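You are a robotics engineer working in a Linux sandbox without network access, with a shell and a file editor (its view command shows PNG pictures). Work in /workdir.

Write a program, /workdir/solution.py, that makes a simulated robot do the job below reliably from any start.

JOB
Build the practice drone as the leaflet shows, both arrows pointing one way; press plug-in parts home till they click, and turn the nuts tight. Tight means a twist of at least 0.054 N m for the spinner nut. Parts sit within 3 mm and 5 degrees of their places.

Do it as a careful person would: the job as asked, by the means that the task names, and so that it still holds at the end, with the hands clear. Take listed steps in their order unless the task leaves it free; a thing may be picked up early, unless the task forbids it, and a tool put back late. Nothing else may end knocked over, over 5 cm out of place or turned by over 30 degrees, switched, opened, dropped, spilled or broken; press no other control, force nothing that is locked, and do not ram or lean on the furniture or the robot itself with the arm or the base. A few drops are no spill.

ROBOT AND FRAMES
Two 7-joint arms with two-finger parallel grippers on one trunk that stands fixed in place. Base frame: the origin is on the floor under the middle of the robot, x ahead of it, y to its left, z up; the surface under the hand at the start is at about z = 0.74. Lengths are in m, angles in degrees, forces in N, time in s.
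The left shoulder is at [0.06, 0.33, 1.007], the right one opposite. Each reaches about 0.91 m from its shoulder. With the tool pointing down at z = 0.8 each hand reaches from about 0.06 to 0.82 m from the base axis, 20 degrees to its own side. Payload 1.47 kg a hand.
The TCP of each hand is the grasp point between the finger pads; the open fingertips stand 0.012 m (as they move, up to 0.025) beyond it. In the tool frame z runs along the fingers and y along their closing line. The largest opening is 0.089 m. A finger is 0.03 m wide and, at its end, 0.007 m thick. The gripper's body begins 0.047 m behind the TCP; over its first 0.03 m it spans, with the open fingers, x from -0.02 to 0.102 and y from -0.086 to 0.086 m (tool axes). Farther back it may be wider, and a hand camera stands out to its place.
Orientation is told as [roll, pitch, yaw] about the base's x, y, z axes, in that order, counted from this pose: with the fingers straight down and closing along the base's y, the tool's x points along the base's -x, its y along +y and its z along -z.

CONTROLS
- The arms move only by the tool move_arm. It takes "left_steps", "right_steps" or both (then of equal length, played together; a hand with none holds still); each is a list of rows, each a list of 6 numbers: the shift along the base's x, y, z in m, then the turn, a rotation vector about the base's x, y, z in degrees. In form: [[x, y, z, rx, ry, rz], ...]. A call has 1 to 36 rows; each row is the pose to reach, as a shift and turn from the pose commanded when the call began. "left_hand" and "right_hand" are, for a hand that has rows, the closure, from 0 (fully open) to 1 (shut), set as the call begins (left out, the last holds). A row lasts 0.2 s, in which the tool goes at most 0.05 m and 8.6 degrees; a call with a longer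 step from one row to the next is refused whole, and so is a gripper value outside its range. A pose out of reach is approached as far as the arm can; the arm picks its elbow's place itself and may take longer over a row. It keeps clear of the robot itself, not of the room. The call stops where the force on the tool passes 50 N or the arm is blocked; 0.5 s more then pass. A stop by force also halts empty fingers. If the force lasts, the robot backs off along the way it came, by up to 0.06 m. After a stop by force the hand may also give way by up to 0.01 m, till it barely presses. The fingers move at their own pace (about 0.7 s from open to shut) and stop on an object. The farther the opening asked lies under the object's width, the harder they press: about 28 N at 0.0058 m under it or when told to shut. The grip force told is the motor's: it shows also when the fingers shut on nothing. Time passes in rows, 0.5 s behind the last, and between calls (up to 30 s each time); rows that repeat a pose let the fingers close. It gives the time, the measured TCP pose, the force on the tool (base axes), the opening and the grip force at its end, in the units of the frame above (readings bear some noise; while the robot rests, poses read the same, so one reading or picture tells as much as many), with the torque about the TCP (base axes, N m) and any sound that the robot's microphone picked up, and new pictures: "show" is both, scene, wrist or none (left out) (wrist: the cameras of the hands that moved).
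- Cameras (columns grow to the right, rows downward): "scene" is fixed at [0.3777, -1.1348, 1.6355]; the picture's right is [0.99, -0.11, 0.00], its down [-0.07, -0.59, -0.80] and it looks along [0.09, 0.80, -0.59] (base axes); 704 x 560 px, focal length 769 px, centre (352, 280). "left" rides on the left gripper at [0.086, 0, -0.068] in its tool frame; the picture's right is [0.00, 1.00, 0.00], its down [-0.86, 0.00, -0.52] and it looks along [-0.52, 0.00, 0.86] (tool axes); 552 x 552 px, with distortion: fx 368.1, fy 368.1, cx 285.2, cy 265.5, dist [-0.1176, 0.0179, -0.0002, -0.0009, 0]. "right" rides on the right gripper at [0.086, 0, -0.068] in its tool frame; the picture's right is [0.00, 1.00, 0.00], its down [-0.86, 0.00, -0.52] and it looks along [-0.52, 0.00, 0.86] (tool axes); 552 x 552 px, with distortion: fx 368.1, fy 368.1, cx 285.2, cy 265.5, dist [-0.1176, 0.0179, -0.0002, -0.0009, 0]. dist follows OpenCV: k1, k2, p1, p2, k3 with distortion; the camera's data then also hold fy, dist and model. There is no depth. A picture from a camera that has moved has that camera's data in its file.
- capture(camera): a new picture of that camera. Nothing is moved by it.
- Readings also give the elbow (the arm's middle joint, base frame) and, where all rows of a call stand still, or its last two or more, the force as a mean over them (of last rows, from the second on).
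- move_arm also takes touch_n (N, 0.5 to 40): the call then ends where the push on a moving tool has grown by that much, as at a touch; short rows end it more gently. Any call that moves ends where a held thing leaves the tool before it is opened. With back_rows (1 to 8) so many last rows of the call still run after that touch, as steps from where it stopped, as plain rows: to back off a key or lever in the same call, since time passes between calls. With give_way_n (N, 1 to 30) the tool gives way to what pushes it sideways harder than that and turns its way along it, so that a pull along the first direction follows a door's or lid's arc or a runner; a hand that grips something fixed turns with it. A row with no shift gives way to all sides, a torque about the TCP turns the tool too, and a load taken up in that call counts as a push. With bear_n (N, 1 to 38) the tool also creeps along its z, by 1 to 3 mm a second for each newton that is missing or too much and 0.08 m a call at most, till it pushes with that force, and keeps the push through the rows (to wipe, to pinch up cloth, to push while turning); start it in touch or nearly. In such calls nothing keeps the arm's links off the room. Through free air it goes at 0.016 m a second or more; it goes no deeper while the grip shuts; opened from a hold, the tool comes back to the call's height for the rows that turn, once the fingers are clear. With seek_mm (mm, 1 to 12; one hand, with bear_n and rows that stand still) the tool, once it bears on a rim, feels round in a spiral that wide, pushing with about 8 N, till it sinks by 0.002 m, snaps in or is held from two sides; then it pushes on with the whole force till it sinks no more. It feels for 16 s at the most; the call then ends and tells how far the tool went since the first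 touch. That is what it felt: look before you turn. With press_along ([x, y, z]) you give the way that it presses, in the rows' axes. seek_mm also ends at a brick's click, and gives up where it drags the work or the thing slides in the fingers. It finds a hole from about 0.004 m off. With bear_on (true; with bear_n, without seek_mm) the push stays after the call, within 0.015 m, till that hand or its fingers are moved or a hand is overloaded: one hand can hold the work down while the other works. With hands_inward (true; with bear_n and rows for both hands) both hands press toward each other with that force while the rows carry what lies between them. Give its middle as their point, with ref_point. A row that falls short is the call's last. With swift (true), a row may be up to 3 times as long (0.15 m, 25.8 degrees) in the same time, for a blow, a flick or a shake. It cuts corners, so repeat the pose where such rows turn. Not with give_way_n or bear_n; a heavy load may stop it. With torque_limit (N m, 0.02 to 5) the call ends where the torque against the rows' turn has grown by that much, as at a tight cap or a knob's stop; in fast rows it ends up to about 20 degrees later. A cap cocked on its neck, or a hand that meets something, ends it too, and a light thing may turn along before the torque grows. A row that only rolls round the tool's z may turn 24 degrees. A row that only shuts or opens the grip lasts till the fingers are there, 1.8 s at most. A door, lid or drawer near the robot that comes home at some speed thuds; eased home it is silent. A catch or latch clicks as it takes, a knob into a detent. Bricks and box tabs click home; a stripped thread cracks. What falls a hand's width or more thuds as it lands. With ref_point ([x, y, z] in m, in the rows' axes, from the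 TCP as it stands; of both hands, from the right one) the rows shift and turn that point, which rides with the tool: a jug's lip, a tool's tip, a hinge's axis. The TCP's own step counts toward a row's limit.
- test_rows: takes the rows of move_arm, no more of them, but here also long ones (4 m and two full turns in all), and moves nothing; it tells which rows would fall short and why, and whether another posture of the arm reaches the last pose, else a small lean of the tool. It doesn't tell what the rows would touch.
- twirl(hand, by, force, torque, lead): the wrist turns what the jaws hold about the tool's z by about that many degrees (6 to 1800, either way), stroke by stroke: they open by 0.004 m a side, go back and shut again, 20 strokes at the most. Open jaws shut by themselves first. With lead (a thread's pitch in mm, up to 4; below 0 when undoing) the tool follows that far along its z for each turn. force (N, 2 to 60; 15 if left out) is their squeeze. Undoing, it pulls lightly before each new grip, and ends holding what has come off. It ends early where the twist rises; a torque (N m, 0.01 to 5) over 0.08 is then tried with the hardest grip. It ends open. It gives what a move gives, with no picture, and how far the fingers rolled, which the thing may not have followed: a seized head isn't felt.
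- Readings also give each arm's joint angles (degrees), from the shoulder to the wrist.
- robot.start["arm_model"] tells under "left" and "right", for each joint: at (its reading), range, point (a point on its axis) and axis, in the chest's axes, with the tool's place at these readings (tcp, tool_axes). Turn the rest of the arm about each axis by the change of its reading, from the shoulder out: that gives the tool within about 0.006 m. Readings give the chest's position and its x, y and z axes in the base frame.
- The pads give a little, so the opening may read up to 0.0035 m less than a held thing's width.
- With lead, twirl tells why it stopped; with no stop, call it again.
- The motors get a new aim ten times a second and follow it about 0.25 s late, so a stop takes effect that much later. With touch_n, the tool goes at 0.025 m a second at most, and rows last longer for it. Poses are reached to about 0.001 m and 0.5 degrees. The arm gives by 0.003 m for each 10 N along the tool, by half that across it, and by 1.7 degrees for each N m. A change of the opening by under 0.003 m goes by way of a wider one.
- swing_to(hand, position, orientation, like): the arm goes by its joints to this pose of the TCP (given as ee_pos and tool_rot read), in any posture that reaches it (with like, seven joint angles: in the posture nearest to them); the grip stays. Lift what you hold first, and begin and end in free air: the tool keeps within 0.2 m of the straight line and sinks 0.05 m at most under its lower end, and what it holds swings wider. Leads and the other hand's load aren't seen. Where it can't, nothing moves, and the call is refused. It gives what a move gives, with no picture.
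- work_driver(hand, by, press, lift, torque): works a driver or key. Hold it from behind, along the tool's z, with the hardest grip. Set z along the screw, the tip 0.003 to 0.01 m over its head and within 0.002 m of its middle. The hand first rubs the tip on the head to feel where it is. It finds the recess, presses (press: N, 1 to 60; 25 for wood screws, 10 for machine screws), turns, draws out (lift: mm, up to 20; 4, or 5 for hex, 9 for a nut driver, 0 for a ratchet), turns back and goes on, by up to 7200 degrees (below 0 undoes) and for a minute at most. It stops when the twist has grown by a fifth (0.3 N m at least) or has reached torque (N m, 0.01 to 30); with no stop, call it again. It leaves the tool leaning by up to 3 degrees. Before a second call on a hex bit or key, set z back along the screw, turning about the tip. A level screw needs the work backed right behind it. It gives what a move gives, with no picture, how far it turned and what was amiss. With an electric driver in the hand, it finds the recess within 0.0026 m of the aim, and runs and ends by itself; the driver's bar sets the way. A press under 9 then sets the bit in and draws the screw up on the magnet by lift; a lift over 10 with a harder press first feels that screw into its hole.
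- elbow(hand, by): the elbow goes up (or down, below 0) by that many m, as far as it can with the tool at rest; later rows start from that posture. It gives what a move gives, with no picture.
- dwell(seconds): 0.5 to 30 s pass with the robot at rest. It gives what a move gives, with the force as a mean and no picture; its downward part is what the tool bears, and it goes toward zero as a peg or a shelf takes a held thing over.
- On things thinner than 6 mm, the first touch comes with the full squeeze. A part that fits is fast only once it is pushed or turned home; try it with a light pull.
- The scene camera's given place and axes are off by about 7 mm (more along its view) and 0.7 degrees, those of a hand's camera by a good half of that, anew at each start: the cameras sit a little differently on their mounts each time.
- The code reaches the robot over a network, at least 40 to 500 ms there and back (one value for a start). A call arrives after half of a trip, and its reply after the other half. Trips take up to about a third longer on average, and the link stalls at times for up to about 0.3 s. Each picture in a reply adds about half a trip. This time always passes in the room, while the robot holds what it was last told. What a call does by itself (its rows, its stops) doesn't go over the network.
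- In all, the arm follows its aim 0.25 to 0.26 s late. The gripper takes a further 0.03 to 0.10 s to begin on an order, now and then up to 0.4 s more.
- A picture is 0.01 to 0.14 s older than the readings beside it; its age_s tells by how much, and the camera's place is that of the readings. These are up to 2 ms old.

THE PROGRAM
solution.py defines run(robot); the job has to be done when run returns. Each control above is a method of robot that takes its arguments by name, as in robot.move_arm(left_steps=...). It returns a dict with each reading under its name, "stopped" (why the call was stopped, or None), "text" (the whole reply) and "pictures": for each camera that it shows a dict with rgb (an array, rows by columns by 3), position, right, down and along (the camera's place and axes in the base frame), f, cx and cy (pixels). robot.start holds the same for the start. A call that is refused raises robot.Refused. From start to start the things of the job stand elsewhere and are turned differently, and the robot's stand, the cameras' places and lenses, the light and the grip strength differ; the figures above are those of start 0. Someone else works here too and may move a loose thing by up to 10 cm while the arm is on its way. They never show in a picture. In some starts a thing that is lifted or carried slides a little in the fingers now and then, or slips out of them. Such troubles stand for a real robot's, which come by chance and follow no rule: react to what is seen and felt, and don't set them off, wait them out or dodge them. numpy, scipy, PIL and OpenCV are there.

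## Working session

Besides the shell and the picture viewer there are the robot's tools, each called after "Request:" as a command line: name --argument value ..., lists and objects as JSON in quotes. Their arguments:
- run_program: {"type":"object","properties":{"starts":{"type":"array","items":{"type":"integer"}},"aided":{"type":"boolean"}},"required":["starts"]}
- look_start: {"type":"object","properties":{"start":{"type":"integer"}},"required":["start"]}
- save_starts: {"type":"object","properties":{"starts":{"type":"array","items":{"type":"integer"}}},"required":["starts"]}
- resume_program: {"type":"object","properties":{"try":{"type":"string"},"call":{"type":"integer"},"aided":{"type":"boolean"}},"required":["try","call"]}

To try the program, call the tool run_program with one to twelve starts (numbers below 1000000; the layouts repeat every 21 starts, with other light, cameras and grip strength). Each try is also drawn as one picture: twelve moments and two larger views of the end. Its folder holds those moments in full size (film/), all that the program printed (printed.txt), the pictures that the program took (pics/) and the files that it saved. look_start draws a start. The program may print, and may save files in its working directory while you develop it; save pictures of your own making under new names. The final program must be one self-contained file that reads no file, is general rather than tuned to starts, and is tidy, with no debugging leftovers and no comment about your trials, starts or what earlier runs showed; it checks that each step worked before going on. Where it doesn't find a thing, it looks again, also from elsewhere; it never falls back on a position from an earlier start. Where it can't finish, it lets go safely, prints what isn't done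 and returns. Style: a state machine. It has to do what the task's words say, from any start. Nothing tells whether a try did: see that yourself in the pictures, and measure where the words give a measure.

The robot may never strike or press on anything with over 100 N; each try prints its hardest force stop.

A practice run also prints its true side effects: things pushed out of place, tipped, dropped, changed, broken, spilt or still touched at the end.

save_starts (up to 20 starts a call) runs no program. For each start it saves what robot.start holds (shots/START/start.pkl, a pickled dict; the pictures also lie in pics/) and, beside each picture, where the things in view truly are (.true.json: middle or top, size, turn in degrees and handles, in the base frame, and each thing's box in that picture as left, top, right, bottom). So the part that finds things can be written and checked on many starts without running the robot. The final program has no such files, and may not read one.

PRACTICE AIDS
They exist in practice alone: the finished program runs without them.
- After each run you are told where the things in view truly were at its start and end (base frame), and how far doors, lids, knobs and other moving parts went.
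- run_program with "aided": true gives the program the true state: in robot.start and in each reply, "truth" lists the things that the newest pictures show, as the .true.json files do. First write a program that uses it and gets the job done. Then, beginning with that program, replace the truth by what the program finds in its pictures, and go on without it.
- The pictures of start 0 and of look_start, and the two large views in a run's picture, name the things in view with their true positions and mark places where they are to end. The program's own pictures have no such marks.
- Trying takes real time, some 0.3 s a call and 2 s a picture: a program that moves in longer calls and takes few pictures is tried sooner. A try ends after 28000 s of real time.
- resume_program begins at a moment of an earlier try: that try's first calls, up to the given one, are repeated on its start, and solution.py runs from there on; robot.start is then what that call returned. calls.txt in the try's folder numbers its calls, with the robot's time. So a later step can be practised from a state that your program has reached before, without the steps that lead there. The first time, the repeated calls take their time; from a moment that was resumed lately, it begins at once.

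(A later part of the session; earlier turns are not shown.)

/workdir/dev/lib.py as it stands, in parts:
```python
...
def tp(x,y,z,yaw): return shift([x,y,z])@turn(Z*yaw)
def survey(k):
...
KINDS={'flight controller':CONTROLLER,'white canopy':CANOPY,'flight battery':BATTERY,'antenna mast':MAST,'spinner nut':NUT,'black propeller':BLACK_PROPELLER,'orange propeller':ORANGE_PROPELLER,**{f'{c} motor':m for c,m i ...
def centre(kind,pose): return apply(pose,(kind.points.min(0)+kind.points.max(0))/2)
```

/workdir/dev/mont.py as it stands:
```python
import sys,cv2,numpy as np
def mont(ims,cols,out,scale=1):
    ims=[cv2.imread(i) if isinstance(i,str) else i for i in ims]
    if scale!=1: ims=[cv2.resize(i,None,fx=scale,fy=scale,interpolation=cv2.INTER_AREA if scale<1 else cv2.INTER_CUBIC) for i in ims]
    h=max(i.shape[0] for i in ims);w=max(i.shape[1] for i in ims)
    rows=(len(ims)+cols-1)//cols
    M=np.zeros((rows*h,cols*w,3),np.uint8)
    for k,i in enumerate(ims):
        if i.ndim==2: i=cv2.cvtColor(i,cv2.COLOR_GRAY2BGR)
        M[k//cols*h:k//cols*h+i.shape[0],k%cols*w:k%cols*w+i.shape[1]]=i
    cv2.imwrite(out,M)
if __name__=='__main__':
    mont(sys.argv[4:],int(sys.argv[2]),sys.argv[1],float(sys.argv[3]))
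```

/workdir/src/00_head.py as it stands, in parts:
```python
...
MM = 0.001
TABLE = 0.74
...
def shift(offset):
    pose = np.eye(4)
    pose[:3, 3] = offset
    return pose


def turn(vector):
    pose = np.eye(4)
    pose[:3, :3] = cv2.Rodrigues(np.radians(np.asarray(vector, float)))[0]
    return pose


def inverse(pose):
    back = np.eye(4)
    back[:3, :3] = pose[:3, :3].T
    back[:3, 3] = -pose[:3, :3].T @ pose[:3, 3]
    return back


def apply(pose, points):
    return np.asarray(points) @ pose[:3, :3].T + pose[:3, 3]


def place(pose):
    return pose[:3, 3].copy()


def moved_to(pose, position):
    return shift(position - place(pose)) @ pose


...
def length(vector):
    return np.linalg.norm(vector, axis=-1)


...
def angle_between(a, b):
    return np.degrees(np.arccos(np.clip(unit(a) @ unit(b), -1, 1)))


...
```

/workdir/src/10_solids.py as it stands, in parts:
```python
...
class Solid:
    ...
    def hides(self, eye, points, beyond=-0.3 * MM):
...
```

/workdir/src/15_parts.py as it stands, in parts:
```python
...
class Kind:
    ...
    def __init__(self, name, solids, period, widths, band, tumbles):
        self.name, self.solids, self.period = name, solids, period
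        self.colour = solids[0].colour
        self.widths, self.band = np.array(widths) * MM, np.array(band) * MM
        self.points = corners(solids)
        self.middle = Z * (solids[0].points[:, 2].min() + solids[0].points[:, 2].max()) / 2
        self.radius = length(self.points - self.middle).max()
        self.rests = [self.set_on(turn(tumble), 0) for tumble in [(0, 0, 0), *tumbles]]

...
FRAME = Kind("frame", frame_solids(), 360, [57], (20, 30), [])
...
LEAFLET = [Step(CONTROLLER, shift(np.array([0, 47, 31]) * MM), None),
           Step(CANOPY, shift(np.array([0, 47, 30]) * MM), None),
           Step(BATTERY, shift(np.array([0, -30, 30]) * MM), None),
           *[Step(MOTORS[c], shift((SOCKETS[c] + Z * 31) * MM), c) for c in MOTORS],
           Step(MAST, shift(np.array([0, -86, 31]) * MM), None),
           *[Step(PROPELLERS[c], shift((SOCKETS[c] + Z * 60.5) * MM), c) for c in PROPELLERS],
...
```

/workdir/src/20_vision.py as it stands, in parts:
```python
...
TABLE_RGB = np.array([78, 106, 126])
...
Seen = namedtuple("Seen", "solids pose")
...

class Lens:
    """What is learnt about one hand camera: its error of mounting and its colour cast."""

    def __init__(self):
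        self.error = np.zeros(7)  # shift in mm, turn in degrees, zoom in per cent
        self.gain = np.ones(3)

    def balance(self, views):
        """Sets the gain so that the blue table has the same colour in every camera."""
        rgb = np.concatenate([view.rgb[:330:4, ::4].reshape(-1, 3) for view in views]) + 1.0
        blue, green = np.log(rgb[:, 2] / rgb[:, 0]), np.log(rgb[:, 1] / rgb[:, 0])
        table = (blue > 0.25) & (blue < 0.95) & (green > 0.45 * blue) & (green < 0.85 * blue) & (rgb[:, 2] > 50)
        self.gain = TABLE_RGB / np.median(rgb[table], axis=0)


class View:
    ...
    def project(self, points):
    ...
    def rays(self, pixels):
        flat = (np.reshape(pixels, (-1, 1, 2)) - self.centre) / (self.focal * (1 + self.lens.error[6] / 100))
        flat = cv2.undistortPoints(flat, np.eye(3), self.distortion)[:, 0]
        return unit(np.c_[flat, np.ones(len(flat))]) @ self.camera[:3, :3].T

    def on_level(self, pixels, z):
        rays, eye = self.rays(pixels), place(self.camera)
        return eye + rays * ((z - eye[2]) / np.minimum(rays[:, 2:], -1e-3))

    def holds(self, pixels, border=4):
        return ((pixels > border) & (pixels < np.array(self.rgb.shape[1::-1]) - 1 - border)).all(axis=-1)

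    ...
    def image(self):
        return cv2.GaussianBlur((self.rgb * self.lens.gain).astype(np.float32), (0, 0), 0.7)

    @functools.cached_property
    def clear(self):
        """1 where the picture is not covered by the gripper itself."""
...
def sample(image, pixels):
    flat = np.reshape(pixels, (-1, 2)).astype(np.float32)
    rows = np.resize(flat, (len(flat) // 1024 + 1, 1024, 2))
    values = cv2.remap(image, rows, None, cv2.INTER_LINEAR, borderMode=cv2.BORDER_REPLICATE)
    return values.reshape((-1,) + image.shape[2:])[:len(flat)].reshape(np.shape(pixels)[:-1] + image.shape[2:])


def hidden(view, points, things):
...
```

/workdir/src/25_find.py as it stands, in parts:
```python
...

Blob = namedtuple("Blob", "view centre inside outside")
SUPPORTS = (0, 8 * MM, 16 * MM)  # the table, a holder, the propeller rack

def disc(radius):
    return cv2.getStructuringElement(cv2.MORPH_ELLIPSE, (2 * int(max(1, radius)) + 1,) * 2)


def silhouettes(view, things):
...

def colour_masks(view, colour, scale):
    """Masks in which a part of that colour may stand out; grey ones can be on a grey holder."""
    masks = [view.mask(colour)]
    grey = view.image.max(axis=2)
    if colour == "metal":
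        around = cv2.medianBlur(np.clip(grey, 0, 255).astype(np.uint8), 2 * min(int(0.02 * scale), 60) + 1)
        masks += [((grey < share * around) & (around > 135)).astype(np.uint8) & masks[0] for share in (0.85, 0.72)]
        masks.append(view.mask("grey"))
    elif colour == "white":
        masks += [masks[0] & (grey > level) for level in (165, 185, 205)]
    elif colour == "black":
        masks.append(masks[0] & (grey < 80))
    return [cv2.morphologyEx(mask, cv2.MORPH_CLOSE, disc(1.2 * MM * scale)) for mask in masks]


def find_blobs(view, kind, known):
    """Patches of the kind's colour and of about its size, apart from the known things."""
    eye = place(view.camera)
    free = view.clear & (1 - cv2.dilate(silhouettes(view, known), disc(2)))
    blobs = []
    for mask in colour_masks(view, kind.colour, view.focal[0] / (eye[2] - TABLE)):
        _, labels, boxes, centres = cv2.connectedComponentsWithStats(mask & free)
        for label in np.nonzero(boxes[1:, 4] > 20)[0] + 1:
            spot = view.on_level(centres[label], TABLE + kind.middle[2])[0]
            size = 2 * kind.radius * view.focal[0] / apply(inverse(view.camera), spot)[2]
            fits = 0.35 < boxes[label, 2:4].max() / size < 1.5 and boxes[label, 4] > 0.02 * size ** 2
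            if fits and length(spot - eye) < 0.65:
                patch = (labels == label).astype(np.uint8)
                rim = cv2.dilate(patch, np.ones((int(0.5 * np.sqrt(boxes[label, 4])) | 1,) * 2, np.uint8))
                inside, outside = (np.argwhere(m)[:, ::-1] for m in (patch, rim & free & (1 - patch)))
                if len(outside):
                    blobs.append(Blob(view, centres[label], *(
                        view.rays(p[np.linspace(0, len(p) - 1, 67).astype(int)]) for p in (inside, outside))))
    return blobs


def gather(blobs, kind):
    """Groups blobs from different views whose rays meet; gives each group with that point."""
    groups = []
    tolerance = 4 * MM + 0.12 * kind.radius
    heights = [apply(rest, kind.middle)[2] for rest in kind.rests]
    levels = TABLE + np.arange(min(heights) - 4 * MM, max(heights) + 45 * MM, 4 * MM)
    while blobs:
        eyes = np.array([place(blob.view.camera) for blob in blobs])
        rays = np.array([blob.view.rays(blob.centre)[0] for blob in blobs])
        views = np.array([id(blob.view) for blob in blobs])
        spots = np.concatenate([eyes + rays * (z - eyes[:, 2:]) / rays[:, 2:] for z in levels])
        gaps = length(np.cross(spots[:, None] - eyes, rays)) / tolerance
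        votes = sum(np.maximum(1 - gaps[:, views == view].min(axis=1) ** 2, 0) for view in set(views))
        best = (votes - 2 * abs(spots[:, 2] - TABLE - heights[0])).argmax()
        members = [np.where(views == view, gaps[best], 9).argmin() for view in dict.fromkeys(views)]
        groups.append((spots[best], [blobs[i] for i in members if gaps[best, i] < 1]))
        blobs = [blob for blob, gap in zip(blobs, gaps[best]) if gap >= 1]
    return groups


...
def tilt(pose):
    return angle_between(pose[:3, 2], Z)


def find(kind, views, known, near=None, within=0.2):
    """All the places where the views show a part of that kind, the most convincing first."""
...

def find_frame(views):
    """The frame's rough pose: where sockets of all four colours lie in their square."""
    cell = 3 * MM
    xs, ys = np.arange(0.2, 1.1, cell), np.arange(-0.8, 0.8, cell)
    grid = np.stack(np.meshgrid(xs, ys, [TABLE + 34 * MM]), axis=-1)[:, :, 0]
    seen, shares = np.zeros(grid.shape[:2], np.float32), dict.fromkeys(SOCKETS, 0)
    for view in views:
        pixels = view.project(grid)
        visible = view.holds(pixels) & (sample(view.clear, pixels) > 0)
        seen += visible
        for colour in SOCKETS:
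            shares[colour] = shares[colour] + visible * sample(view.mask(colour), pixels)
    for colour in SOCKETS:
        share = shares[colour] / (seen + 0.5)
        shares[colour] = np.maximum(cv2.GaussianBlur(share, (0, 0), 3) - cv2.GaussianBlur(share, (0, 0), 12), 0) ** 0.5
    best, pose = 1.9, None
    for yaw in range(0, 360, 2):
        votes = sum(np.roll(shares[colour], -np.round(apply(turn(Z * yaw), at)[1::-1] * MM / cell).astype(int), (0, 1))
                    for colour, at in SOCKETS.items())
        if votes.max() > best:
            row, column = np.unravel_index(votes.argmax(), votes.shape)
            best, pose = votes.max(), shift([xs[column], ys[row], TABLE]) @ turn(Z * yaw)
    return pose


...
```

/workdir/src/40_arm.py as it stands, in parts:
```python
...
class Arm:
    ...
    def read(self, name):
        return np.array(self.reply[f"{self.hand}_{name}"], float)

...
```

View /workdir/tmp/a.png

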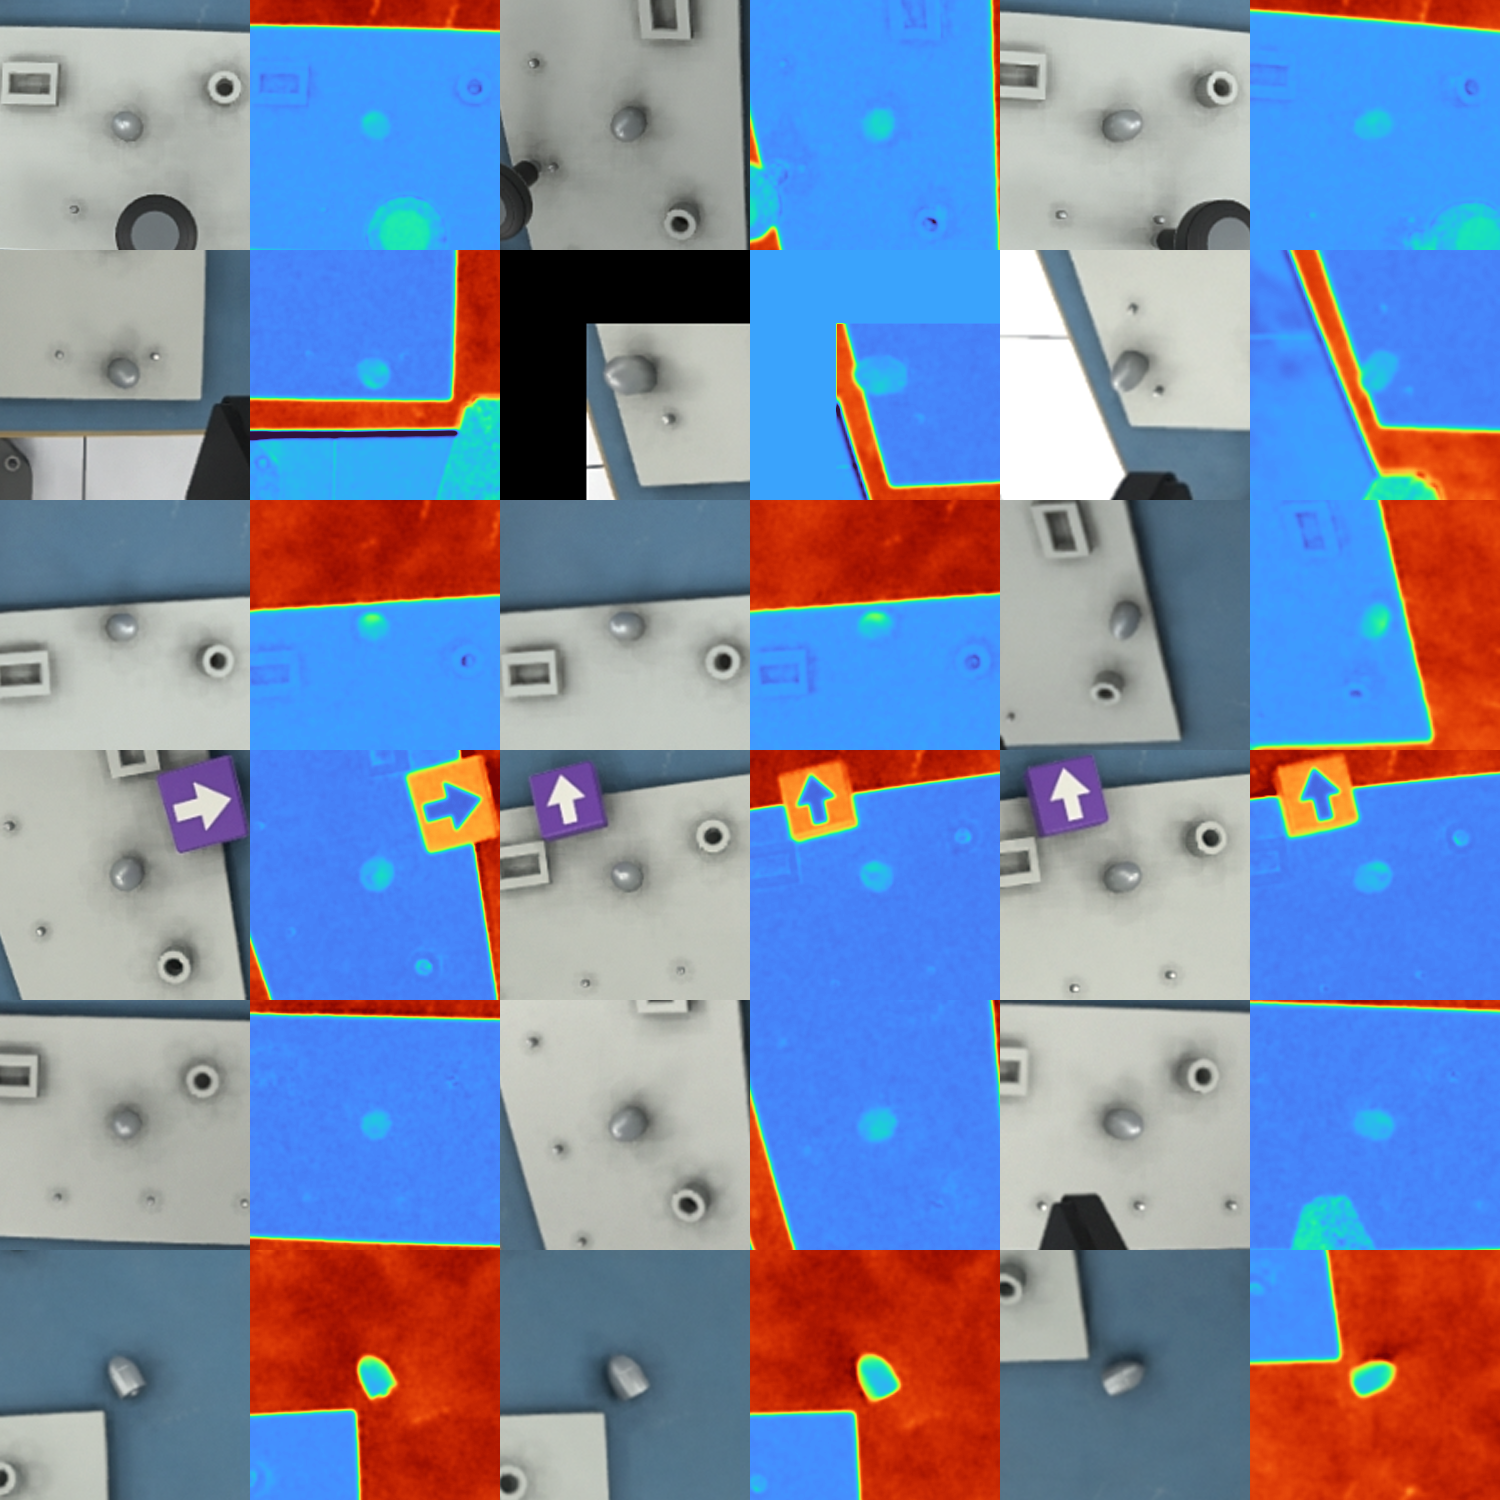

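```bash
cd /workdir && python - <<'EOF'
import re
p='src/20_vision.py';s=open(p).read()
s=s.replace('''class Lens:
''','''def table_pixels(rgb):
    rgb = rgb[::4, ::4].reshape(-1, 3) + 1.0
    blue, green = np.log(rgb[:, 2] / rgb[:, 0]), np.log(rgb[:, 1] / rgb[:, 0])
    return rgb[(blue > 0.25) & (blue < 0.95) & (green > 0.45 * blue) & (green < 0.85 * blue) & (rgb[:, 2] > 50)]


class Lens:
''',1)
s=s.replace('''        rgb = np.concatenate([view.rgb[:330:4, ::4].reshape(-1, 3) for view in views]) + 1.0
        blue, green = np.log(rgb[:, 2] / rgb[:, 0]), np.log(rgb[:, 1] / rgb[:, 0])
        table = (blue > 0.25) & (blue < 0.95) & (green > 0.45 * blue) & (green < 0.85 * blue) & (rgb[:, 2] > 50)
        self.gain = TABLE_RGB / np.median(rgb[table], axis=0)
''','''        self.gain = TABLE_RGB / np.median(np.concatenate([table_pixels(view.rgb[:330]) for view in views]), axis=0)
''')
s=s.replace('''        return cv2.GaussianBlur((self.rgb * self.lens.gain).astype(np.float32), (0, 0), 0.7)
''','''        """The picture, smoothed and brought to the usual colours and brightness."""
        rgb = self.rgb * self.lens.gain
        table = table_pixels(rgb)
        if len(table) > 1000:
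            rgb *= np.clip(TABLE_RGB[2] / np.percentile(table[:, 2], 60), 0.7, 1.5)
        return cv2.GaussianBlur(rgb.astype(np.float32), (0, 0), 0.7)
''')
open(p,'w').write(s)
p='src/25_find.py';s=open(p).read()
a=s.index('def colour_masks');b=s.index('def gather')
s=s[:a]+'''def colour_masks(view, colour, scale):
    """Masks in which a part of that colour may stand out, also on a grey holder."""
    masks = [view.mask(colour)]
    grey = view.image.max(axis=2)
    if colour == "metal":  # bluer than the holders, less blue than the table
        blue = cv2.GaussianBlur(np.log((view.image[..., 2] + 1) / (view.image[..., 0] + 1)), (0, 0), 1)
        masks = [(blue > least) & (blue < 0.36) & (grey > 50) for least in (-0.2, -0.02, 0, 0.02, 0.04)]
    elif colour == "white":
        masks += [masks[0] & (grey > level) for level in (165, 185, 205)]
    elif colour == "black":
        masks += [masks[0] & (grey < level) for level in (75, 90)]
    masks = [cv2.morphologyEx(mask.astype(np.uint8), cv2.MORPH_CLOSE, disc(1.2 * MM * scale)) for mask in masks]
    return [cv2.morphologyEx(mask, cv2.MORPH_OPEN, disc(2 * MM * scale)) for mask in masks]


def find_blobs(view, kind, known):
    """Patches of the kind's colour and of about its size, apart from the known things."""
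    eye = place(view.camera)
    free = view.clear & (1 - cv2.dilate(silhouettes(view, known), disc(2)))
    border = 1 - cv2.erode(view.clear, disc(2), borderValue=0)
    blobs = []
    for mask in colour_masks(view, kind.colour, view.focal[0] / (eye[2] - TABLE)):
        _, labels, boxes, centres = cv2.connectedComponentsWithStats(mask & free)
        for label in np.nonzero(boxes[1:, 4] > 20)[0] + 1:
            spot = view.on_level(centres[label], TABLE + kind.middle[2])[0]
            scale = view.focal[0] / apply(inverse(view.camera), spot)[2]
            area = boxes[label, 4]
            fits = 0.7 < boxes[label, 2:4].max() / scale / kind.radius < 3 and area > 0.3 * kind.area * scale ** 2
            if not fits or length(spot - eye) > 0.6 or any(length(blob.centre - centres[label]) < 0.5 for blob in blobs):
                continue
            patch = (labels == label).astype(np.uint8)
            rim = cv2.dilate(patch, np.ones((int(0.5 * np.sqrt(area)) | 1,) * 2, np.uint8))
            inside, outside = (np.argwhere(m)[:, ::-1] for m in (patch, rim & free & (1 - patch)))
            if len(outside) and (patch & border).sum() < 1.2 * np.sqrt(area):
                blobs.append(Blob(view, centres[label], *(
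                    view.rays(p[np.linspace(0, len(p) - 1, 67).astype(int)]) for p in (inside, outside))))
    return blobs


'''+s[b:]
open(p,'w').write(s)
p='src/15_parts.py';s=open(p).read()
s=s.replace('''        self.rests =''','''        self.area = ConvexHull(self.points[:, :2]).volume
        self.rests =''',1)
open(p,'w').write(s)
EOF
cat > dev/t2.py <<'EOF'
from lib import *
order=['flight controller','flight battery','red motor','green motor','blue motor','yellow motor','orange propeller','antenna mast','black propeller','white canopy','spinner nut']
for k in map(int,sys.argv[1:]):
    d,L,vs,F=survey(k)
    known=[Seen(FRAME.solids,F)];t0=time.time();out=f'== {k} '
    for name in order:
        kind=KINDS[name]
        t=time.time();fs=find(kind,vs,known);T=[t for t in d['truth'] if t['name'].startswith(name)]
        n=sum(s.kind is kind for s in LEAFLET)
        known+=[Seen(kind.solids,f.pose) for f in fs[:n]]
        s='';bad=False
        used=set()
        for j,f in enumerate(fs):
            c=centre(kind,f.pose);dd=[length(c-t['centre']) for t in T];i=int(np.argmin(dd)) if dd else -1
            if dd and dd[i]<.015:
                used.add(i)
                if dd[i]>.002 or f.score<.65: bad=True;s+=f' [{f.score:.2f} {((c-T[i]["centre"])*1e3).round(1)} t{tilt(f.pose):.0f}/{T[i]["tilt"]}]'
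            elif dd: bad=True;s+=f' F{j}({f.score:.2f} {c.round(3)} t{tilt(f.pose):.0f} n{f.count})'
        for i,tt in enumerate(T):
            if i not in used: s+=f' MISS({tt["centre"]} t{tt["tilt"]})';bad=True
        if bad: out+=f'\n  {name} {time.time()-t:.1f}s'+s
    print(out,f'\n  total {time.time()-t0:.0f}s',flush=True)
EOF
export OMP_NUM_THREADS=1; (python dev/t2.py 21 22 23 24 > tmp/o1 2>&1 &  python dev/t2.py 25 26 27 28 > tmp/o2 2>&1; wait); cat tmp/o1 tmp/o2
```

```text
== 21 
  green motor 1.7s F1(0.47 [ 0.958 -0.785  0.763] t0 n73)
  orange propeller 0.8s [0.47 [  1.2   4.3 -10. ] t0/0]
  black propeller 2.1s MISS([0.612, 0.5, 0.761] t0)
  white canopy 11.6s F1(0.55 [ 0.306 -0.339  0.749] t180 n130) F2(0.48 [0.308 0.499 0.754] t180 n98)
  spinner nut 19.3s F4(0.62 [0.421 0.465 0.751] t90 n64) F5(0.56 [0.685 0.324 0.744] t90 n61) F6(0.54 [0.812 0.228 0.78 ] t0 n54) F7(0.53 [0.589 0.467 0.752] t0 n53) F8(0.52 [0.429 0.362 0.753] t0 n62) F9(0.50 [0.429 0.424 0.746] t90 n64) F10(0.48 [ 0.748 -0.656  0.75 ] t90 n25) F11(0.47 [ 0.898 -0.557  0.748] t90 n40) F12(0.47 [0.618 0.472 0.755] t0 n55) F13(0.45 [0.639 0.509 0.751] t90 n66) 
  total 43s
== 22 
  black propeller 1.9s [0.49 [ 4.   1.3 -9.5] t0/0]
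  spinner nut 17.9s F1(0.64 [ 0.869 -0.013  0.782] t90 n58) [0.62 [2.6 3.2 2.9] t0/0] F3(0.61 [ 0.886 -0.457  0.747] t90 n28) F4(0.60 [0.848 0.19  0.782] t0 n58) F5(0.58 [0.422 0.567 0.753] t0 n55) F6(0.53 [0.54  0.59  0.745] t90 n55) F7(0.52 [0.661 0.409 0.744] t90 n65) F8(0.48 [ 0.455 -0.199  0.752] t90 n66) [0.48 [ 0.3  0.4 -1.4] t0/0] F10(0.48 [0.939 0.286 0.755] t90 n44) MISS([0.575, -0.317, 0.751] t0) 
  total 39s
== 23 
  orange propeller 1.2s MISS([0.743, 0.395, 0.761] t0)
  white canopy 9.6s F1(0.52 [ 0.243 -0.319  0.753] t180 n62) F2(0.46 [ 0.525 -0.423  0.768] t90 n311)
  spinner nut 23.6s F3(0.67 [0.962 0.194 0.778] t0 n30) F4(0.63 [0.526 0.463 0.759] t0 n59) F5(0.63 [0.526 0.518 0.76 ] t0 n59) F6(0.61 [ 0.919 -0.012  0.775] t0 n61) F7(0.60 [0.526 0.41  0.757] t0 n60) F8(0.60 [ 0.902 -0.039  0.756] t90 n62) [0.59 [-0.6  0.6 -0.1] t0/0] F10(0.57 [ 0.585 -0.187  0.746] t90 n70) F11(0.54 [0.526 0.356 0.758] t0 n65) F12(0.48 [0.825 0.513 0.762] t90 n54) F13(0.48 [ 0.969 -0.379  0.748] t90 n42) 
  total 44s
== 24 
  orange propeller 0.8s MISS([0.673, 0.229, 0.761] t0) MISS([0.649, 0.181, 0.761] t0)
  black propeller 1.4s MISS([0.697, 0.277, 0.761] t0)
  white canopy 12.9s F1(0.62 [ 0.845 -0.773  0.764] t90 n61) F2(0.60 [ 1.077 -0.177  0.764] t90 n43) F3(0.54 [0.647 0.162 0.773] t90 n226) F4(0.51 [ 0.363 -0.498  0.769] t180 n104)
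  spinner nut 14.2s F3(0.62 [0.472 0.313 0.756] t0 n64) F4(0.61 [0.929 0.025 0.777] t90 n49) F5(0.61 [0.472 0.206 0.754] t0 n67) F6(0.56 [0.709 0.357 0.744] t90 n48) F7(0.55 [0.315 0.303 0.748] t90 n29) F8(0.54 [ 0.872 -0.177  0.771] t0 n57) F9(0.49 [0.454 0.389 0.745] t90 n67) F10(0.49 [ 0.537 -0.321  0.752] t90 n74) F11(0.47 [ 0.958 -0.211  0.753] t90 n57) F12(0.45 [0.347 0.285 0.756] t90 n31) MISS([0.398, -0.295, 0.751] t0) 
  total 36s
== 25 
  flight controller 1.1s MISS([0.439, -0.254, 0.757] t0)
  white canopy 14.2s F1(0.51 [0.782 0.77  0.753] t180 n49) F2(0.49 [0.443 0.454 0.766] t90 n397)
  spinner nut 20.8s F2(0.75 [0.422 0.464 0.751] t90 n48) F3(0.64 [0.817 0.027 0.781] t90 n50) F4(0.63 [0.422 0.411 0.753] t0 n57) F5(0.62 [0.425 0.311 0.747] t90 n72) [0.62 [ 0.4  0.3 -0.2] t0/0] F7(0.60 [0.704 0.433 0.76 ] t90 n58) F8(0.60 [ 0.815 -0.179  0.78 ] t90 n60) F9(0.54 [ 0.5   -0.345  0.745] t90 n70) F10(0.52 [0.43  0.367 0.746] t90 n69) F11(0.51 [ 0.879 -0.528  0.747] t90 n41) [0.51 [ 1.7  2.  -2.5] t0/0] F13(0.50 [ 1.009 -0.205  0.744] t90 n28) F14(0.49 [0.404 0.307 0.75 ] t90 n73) F15(0.49 [0.705 0.386 0.751] t90 n57) F16(0.49 [ 0.869 -0.425  0.753] t0 n39) F17(0.46 [ 0.873 -0.495  0.745] t90 n41) F18(0.46 [0.906 0.065 0.756] t0 n39) 
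  total 45s
== 26 
  orange propeller 1.0s MISS([0.633, 0.336, 0.761] t0)
  white canopy 10.0s MISS([0.659, -0.121, 0.753] t0)
  spinner nut 21.2s F0(0.67 [0.873 0.027 0.78 ] t90 n55) [0.64 [-1.2  0.1 -0.4] t0/0] [0.63 [ 3.7  1.1 -1. ] t0/0] F3(0.62 [0.6   0.47  0.747] t90 n56) F4(0.57 [0.631 0.36  0.759] t90 n74) F5(0.56 [0.653 0.517 0.745] t90 n50) F6(0.55 [0.402 0.333 0.747] t90 n71) F7(0.54 [0.628 0.467 0.753] t90 n65) F8(0.53 [0.855 0.234 0.779] t0 n40) F9(0.52 [0.425 0.349 0.753] t0 n61) F10(0.51 [ 0.874 -0.462  0.748] t90 n43) F11(0.49 [0.951 0.168 0.751] t0 n39) F12(0.48 [ 0.597 -0.612  0.757] t90 n46) F13(0.48 [ 0.992 -0.065  0.747] t90 n42) F14(0.48 [0.63  0.418 0.751] t90 n61) F15(0.46 [0.609 0.516 0.747] t90 n50) MISS([0.652, -0.286, 0.751] t0) MISS([0.423, -0.36, 0.751] t0) 
  total 44s
== 27 
  orange propeller 0.7s MISS([0.587, 0.229, 0.761] t0)
  white canopy 8.9s F1(0.62 [ 1.028 -0.08   0.769] t90 n26) F2(0.47 [0.604 0.71  0.753] t180 n60) F3(0.46 [ 0.815 -0.766  0.753] t180 n48)
  spinner nut 19.8s [0.65 [-5.2  0.8  2.6] t0/0] F1(0.62 [0.423 0.203 0.754] t0 n63) F2(0.57 [0.852 0.022 0.782] t0 n40) F3(0.57 [ 0.829 -0.185  0.77 ] t0 n54) [0.57 [3.1 2.1 4.1] t0/0] F5(0.55 [ 0.487 -0.439  0.757] t0 n56) F6(0.52 [0.444 0.388 0.747] t90 n66) F7(0.49 [0.402 0.273 0.744] t90 n49) [0.49 [-0.8  0.4  1.1] t0/0] F9(0.48 [0.406 0.387 0.744] t90 n56) F10(0.47 [ 0.913 -0.504  0.748] t90 n40) F11(0.46 [ 0.954 -0.027  0.749] t0 n39) F12(0.46 [0.542 0.363 0.757] t90 n68) MISS([0.63, -0.431, 0.751] t0) 
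  total 39s
== 28 
  white canopy 8.4s F1(0.56 [0.784 0.81  0.769] t90 n34)
  spinner nut 15.2s F1(0.65 [0.473 0.354 0.755] t0 n62) [0.62 [ 0.1  0.2 -0.1] t0/0] [0.59 [-0.   1.2  0.3] t0/0] F4(0.59 [0.901 0.039 0.779] t90 n56) F5(0.58 [ 0.546 -0.199  0.749] t90 n55) F6(0.56 [0.375 0.781 0.748] t90 n18) F7(0.54 [0.948 0.236 0.782] t0 n57) F8(0.54 [ 1.029 -0.001  0.748] t0 n26) F9(0.50 [0.912 0.037 0.749] t90 n58) F10(0.49 [0.495 0.538 0.745] t90 n63) F11(0.47 [0.746 0.346 0.758] t0 n49) F12(0.47 [ 0.615 -0.618  0.751] t90 n45) F13(0.46 [0.723 0.289 0.748] t90 n65) MISS([0.62, -0.263, 0.751] t0) 
  total 34s
```

```bash
cd /workdir && cp src/25_find.py tmp/25_find_old.py && python - <<'EOF'
p='src/25_find.py';s=open(p).read()
a=s.index('def colour_masks');b=s.index('def find_frame')
s=s[:a]+'''def evidence(view, colour, known):
    """1 where the picture has that colour, -1 where it has not, 0 where something known is in the way."""
    scale = view.focal[0] / (place(view.camera)[2] - TABLE)
    mask, value = view.mask(colour), view.image.max(axis=2)
    red, green, blue = cv2.split(cv2.GaussianBlur(np.log(view.image + 1), (0, 0), 1))
    if colour == "metal":  # a small patch, bluer than a holder or less blue than the table
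        tint, window = blue - red, np.ones((int(26 * MM * scale) | 1,) * 2, np.uint8)
        mask = (cv2.morphologyEx(tint, cv2.MORPH_TOPHAT, window) > 0.035) & (tint < 0.2)
        mask |= (cv2.morphologyEx(np.minimum(tint, 0.5), cv2.MORPH_BLACKHAT, window) > 0.1) & (tint < 0.38)
        mask &= (value > 45) & (tint > -0.03) & (abs(green - red - 0.6 * tint) < 0.05)
    elif colour == "white":  # warmer than a holder
        mask = (mask > 0) & (green - red < 0.008)
    elif colour == "black":
        mask = (mask > 0) & (value < 90)
    mask = cv2.morphologyEx(mask.astype(np.uint8), cv2.MORPH_OPEN, disc(1.5 * MM * scale))
    return (2 * mask.astype(np.float32) - 1) * (view.clear > cv2.dilate(silhouettes(view, known), disc(2)))


def level_grid(centre, half, cell):
    xs, ys = (np.arange(-n, n + 1) * cell for n in np.ceil(np.ones(2) * half / cell))
    return centre + np.stack(np.meshgrid(xs, ys, [0]), axis=-1)[:, :, 0]


def levelled(view, image, grid):
    """The image as it falls on the grid; 0 outside the picture."""
    pixels = view.project(grid)
    return sample(image, pixels) * view.holds(pixels)


def stencil(kind, attitude, sight, cell):
    """The part seen from sight, cast on the level of its middle: positive on its colour, negative around."""
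    pose = attitude @ shift(-kind.middle)
    eye = apply(inverse(pose), sight)
    half = int(np.ceil((kind.radius + 15 * MM) / cell))
    inside = np.zeros((2 * half + 1,) * 2, np.uint8)
    for solid in kind.solids:
        if solid.colour == kind.colour or not kind.solids[0].hides(eye, solid.middle[None])[0]:
            points = apply(pose, solid.points)
            cast = sight[:2] + (points - sight)[:, :2] * sight[2] / (sight[2] - points[:, 2:])
            ring = cv2.convexHull(np.round((cast / cell + half) * 16).astype(np.int32))
            cv2.fillConvexPoly(inside, ring, int(solid.colour == kind.colour), shift=4)
    around = cv2.dilate(inside, disc(5 * MM / cell)) - inside
    return (inside / max(inside.sum(), 1) - around / max(around.sum(), 1)).astype(np.float32) / 2


def likeness(kind, attitude, layers, cell):
    """For each cell, how well the part so turned explains the layers: (line of sight, levelled evidence)."""
    hits, seen = 0, 0.1
    for sight, image in layers:
        weights = stencil(kind, attitude, sight, cell)
        hits = hits + cv2.filter2D(image, -1, weights, borderType=cv2.BORDER_CONSTANT)
        seen = seen + cv2.filter2D(np.float32(image != 0), -1, abs(weights), borderType=cv2.BORDER_CONSTANT)
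    return hits / np.maximum(seen, 0.7 * len(layers))


def attitudes(kind, rest):
    period = kind.period if tilt(rest) < 1 else 360
    count = max(6, int(np.radians(period) * kind.radius / (9 * MM))) if period else 1
    return [turn(Z * yaw) @ moved_to(rest, 0) for yaw in np.arange(count) * period / count]


def showing(views, point, known=()):
    """The views that show the point, the nearest first."""
    def shows(view):
        pixel = view.project(point)
        return view.holds(pixel, 10) and view.clear[int(pixel[1]), int(pixel[0])] and not hidden(view, point[None], known)[0]

    return sorted(filter(shows, views), key=lambda view: length(place(view.camera) - point))


def tilt(pose):
    return angle_between(pose[:3, 2], Z)


def likely_spots(kind, proofs, centre, half):
    """Where on the table the kind may be, the likeliest spot first."""
    cell, merit = 3 * MM, -1
    for support in SUPPORTS[::2]:
        grid = level_grid(np.r_[centre[:2], TABLE + support + kind.middle[2]], half, cell)
        images = np.array([levelled(view, proof, grid) for view, proof in proofs.items()])
        layer = 10 * Z, images.sum(axis=0) / (abs(images).sum(axis=0) + 0.3)
        for attitude in attitudes(kind, kind.rests[0]):
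            merit = np.maximum(merit, likeness(kind, attitude, [layer], cell))
    while merit.max() > 0.25:
        spot = grid[np.unravel_index(merit.argmax(), merit.shape)]
        merit[length(grid - spot) < min(1.5 * kind.radius, 40 * MM)] = 0
        yield spot - Z * SUPPORTS[1]


def examine(kind, proofs, spot, known):
    """The way of resting near that spot that best explains the pictures, if any does."""
    views = showing(proofs, spot, known)[:4]
    cell = np.clip(kind.radius / 14, 1.2 * MM, 3 * MM)
    guesses = []
    for rest, support in itertools.product(kind.rests if views else [], SUPPORTS):
        middle = np.r_[spot[:2], TABLE + support + apply(rest, kind.middle)[2]]
        grid = level_grid(middle, kind.radius + 25 * MM, cell)
        layers = [(place(view.camera) - middle, levelled(view, proofs[view], grid)) for view in views]
        for attitude in attitudes(kind, rest):
            merit = likeness(kind, attitude, layers, cell) * (length(grid - middle) < 18 * MM)
            pose = shift(grid[np.unravel_index(merit.argmax(), merit.shape)]) @ attitude @ shift(-kind.middle)
            guesses.append((merit.max() - support - 0.04 * (tilt(rest) > 1), pose))
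    guesses = sorted((guess for guess in guesses if guess[0] > 0.4), key=lambda guess: -guess[0])
    trials = []
    for merit, pose in guesses[:3] + [guess for guess in guesses[3:] if tilt(guess[1]) < 1][:2]:
        found = fit(views, kind.solids, pose, UPRIGHT if len(views) > 1 else ON_TABLE, known, (6, 3, 2))
        if length(place(found.pose) - place(pose)) < 3 * MM + 0.2 * kind.radius:
            trials.append(found._replace(score=(merit + found.score) / 2))
    return max(trials, key=lambda trial: trial.score, default=None)


def find(kind, views, known, count=1, centre=WORK_AREA[0], half=WORK_AREA[1]):
    """Up to so many parts of that kind in an area of the table, the most convincing first."""
    proofs = {view: evidence(view, kind.colour, known) for view in views}
    fits = []
    for spot in itertools.islice(likely_spots(kind, proofs, centre, half), count + 6):
        found = examine(kind, proofs, spot, known)
        if found and found.score > 0.5 and all(length(place(found.pose) - place(other.pose)) > 0.015 for other in fits):
            fits.append(found)
        if sum(other.score > 0.75 for other in fits) >= count:
            break
    return sorted(fits, key=lambda found: -found.score)


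'''+s[b:]
s=s.replace('''Blob = namedtuple("Blob", "view centre inside outside")
''','''WORK_AREA = np.array([0.58, 0.04]), np.array([0.32, 0.74])  # its middle and half its size
''')
open(p,'w').write(s)
EOF
sed -i 's/t=time.time();fs=find(kind,vs,known);/t=time.time();n=sum(s.kind is kind for s in LEAFLET);fs=find(kind,vs,known,n);/; s/f.score<.65/f.score<.7/' dev/t2.py
cat > dev/v5.py <<'EOF'
from lib import *
for k in range(21,36,2):
    d,L,vs,F=survey(k);s=''
    for t in d['truth']:
        if 'canopy' in t['name']:
            c=np.array(t['centre']);P=tp(*c[:2],c[2]-.013,t['yaw'])
            for v in showing(vs,c)[:2]:
                q=sample(v.image,v.project(apply(P,np.array([[16,0,25],[-16,0,25],[0,19,25],[0,-19,25]])*MM))).mean(0);l=np.log(q+1)
                s+=f' canopy {q.round()} gr {l[1]-l[0]:.3f} br {l[2]-l[0]:.3f}'
            break
    v=vs[16];m=(v.mask('white')>0);m[300:]=0;q=np.median(v.image[m],0);l=np.log(q+1)
    print(k,s,f' holder {q.round()} gr {l[1]-l[0]:.3f} br {l[2]-l[0]:.3f}')
EOF
export OMP_NUM_THREADS=1; python dev/v5.py; (python dev/t2.py 21 22 23 24 > tmp/o1 2>&1 &  python dev/t2.py 25 26 27 28 > tmp/o2 2>&1; wait); cat tmp/o1 tmp/o2
```

```text
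21  canopy [189. 192. 183.] gr 0.015 br -0.030 canopy [193. 195. 186.] gr 0.011 br -0.034  holder [164. 168. 163.] gr 0.028 br -0.006
23  canopy [180. 176. 172.] gr -0.020 br -0.044 canopy [192. 191. 186.] gr -0.006 br -0.030  holder [168. 173. 168.] gr 0.029 br -0.004
25  canopy [212. 215. 204.] gr 0.012 br -0.036 canopy [232. 234. 224.] gr 0.011 br -0.034  holder [174. 180. 173.] gr 0.031 br -0.006
27  canopy [197. 197. 186.] gr -0.003 br -0.058 canopy [208. 208. 197.] gr -0.000 br -0.055  holder [169. 172. 165.] gr 0.019 br -0.026
29  canopy [207. 205. 194.] gr -0.009 br -0.065 canopy [208. 206. 195.] gr -0.010 br -0.067  holder [176. 178. 170.] gr 0.012 br -0.031
31  canopy [209. 210. 200.] gr 0.005 br -0.047 canopy [210. 210. 199.] gr 0.005 br -0.052  holder [167. 172. 164.] gr 0.025 br -0.019
33  canopy [198. 200. 189.] gr 0.007 br -0.049 canopy [203. 204. 194.] gr 0.006 br -0.049  holder [168. 172. 164.] gr 0.024 br -0.022
35  canopy [199. 200. 188.] gr 0.004 br -0.056 canopy [203. 204. 192.] gr 0.003 br -0.057  holder [174. 179. 170.] gr 0.026 br -0.022
== 21 
  flight battery 0.8s MISS([0.604, -0.191, 0.752] t0)
  red motor 0.7s MISS([0.35, 0.47, 0.763] t0)
  green motor 0.7s MISS([0.46, 0.542, 0.763] t0)
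  blue motor 0.7s MISS([0.602, 0.261, 0.763] t0)
  yellow motor 0.7s MISS([0.399, 0.606, 0.763] t0)
  black propeller 3.8s [0.69 [-0.3 -0.1 -0.5] t0/0]
  white canopy 0.9s MISS([0.736, -0.418, 0.753] t0)
  spinner nut 2.8s [0.67 [-1.2 -0.1 -1.1] t0/0] F4(0.51 [ 0.761 -0.418  0.756] t90 n55) 
  total 19s
== 22 
  flight battery 0.8s MISS([0.593, -0.107, 0.752] t0)
  red motor 0.7s MISS([0.533, 0.65, 0.763] t0)
  green motor 0.9s MISS([0.366, 0.51, 0.763] t0)
  blue motor 0.8s MISS([0.406, 0.294, 0.763] t0)
  yellow motor 0.8s MISS([0.474, 0.381, 0.763] t0)
  black propeller 3.7s [0.70 [-0.   0.5 -0.6] t0/0]
  white canopy 0.9s MISS([0.622, -0.252, 0.753] t0)
  spinner nut 2.8s [0.69 [ 0.3  0.7 -0.8] t0/0] [0.67 [3.1 2.9 2.4] t0/0] [0.63 [ 2.1 -0.1 -2.8] t0/0] 
  total 19s
== 23 
  red motor 0.8s MISS([0.77, 0.287, 0.763] t0)
  green motor 0.8s MISS([0.491, 0.211, 0.763] t0)
  blue motor 0.8s MISS([0.487, 0.278, 0.763] t0)
  yellow motor 0.8s MISS([0.608, 0.574, 0.763] t0)
  black propeller 3.8s [0.66 [1.4 0.2 0.6] t0/0] [0.63 [1.6 0.1 0.9] t0/0]
  white canopy 0.8s MISS([0.526, -0.409, 0.753] t0)
  spinner nut 2.8s [0.70 [-0.2 -0.4 -0.4] t0/0] [0.67 [-0.5  0.8  0. ] t0/0] 
  total 20s
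== 24 
  red motor 0.7s MISS([0.407, 0.252, 0.763] t0)
  green motor 0.7s MISS([0.545, 0.294, 0.763] t0)
  blue motor 0.7s MISS([0.427, 0.398, 0.763] t0)
  yellow motor 0.7s MISS([0.715, 0.489, 0.763] t0)
  black propeller 3.4s [0.70 [ 0.4 -0.1 -1. ] t0/0] [0.67 [ 0.3  0.4 -0.1] t0/0]
  white canopy 1.2s MISS([0.606, -0.222, 0.753] t0)
  spinner nut 2.3s [0.72 [3.1 1.4 3.2] t0/0] [0.69 [ 0.2  0.2 -0.5] t0/0] [0.69 [ 0.4  0.3 -0.6] t0/0] 
  total 21s
== 25 
  red motor 0.7s MISS([0.403, 0.089, 0.763] t0)
  green motor 0.8s MISS([0.645, 0.595, 0.763] t0)
  blue motor 0.7s MISS([0.404, 0.214, 0.763] t0)
  yellow motor 0.7s MISS([0.585, 0.215, 0.763] t0)
  antenna mast 1.2s [0.70 [-1.1  0.9 -0.1] t0/0]
  white canopy 0.9s MISS([0.66, -0.152, 0.753] t0)
  spinner nut 2.8s [0.69 [ 2.7  3.  -4.1] t0/0] 
  total 19s
== 26 
  red motor 0.8s MISS([0.532, 0.569, 0.763] t0)
  green motor 0.8s MISS([0.545, 0.631, 0.763] t0)
  blue motor 0.8s MISS([0.413, 0.176, 0.763] t0)
  yellow motor 0.8s MISS([0.508, 0.446, 0.763] t0)
  black propeller 3.9s [0.68 [ 0.1  0.5 -1.1] t0/0] [0.67 [ 0.   0.5 -0.9] t0/0]
  white canopy 0.9s MISS([0.659, -0.121, 0.753] t0)
  spinner nut 3.0s [0.69 [-1.3  0.1 -0.5] t0/0] [0.67 [-0.7 -0.8 -2. ] t0/0] [0.66 [-0.6  0.5 -0.8] t0/0] [0.62 [-0.1  2.  -5.4] t90/0] F4(0.52 [0.632 0.363 0.757] t90 n63) 
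  total 23s
== 27 
  red motor 0.7s MISS([0.38, 0.254, 0.763] t0)
  green motor 0.7s MISS([0.398, 0.142, 0.763] t0)
  blue motor 0.7s MISS([0.436, 0.451, 0.763] t0)
  yellow motor 0.7s MISS([0.662, 0.131, 0.763] t0)
  black propeller 4.1s [0.69 [ 0.5  0.1 -0.8] t0/0]
  white canopy 1.5s MISS([0.599, -0.561, 0.753] t0)
  spinner nut 2.4s [0.69 [-5.2  0.6  3.1] t0/0] [0.69 [3.2 1.9 3.9] t0/0] [0.64 [ 0.7 -0.8 -2.2] t0/0] [0.61 [ 1.2 -4.9 -3. ] t0/0] 
  total 20s
== 28 
  red motor 0.7s MISS([0.456, 0.118, 0.763] t0)
  green motor 0.7s MISS([0.56, 0.26, 0.763] t0)
  blue motor 0.7s MISS([0.56, 0.349, 0.763] t0)
  yellow motor 0.7s MISS([0.436, 0.582, 0.763] t0)
  white canopy 0.9s MISS([0.768, -0.286, 0.753] t0)
  spinner nut 2.3s [0.67 [-0.7  0.3 -0.9] t0/0] [0.67 [-0.5  0.4 -0.7] t0/0] [0.64 [0.3 0.3 0. ] t0/0] 
  total 20s
```

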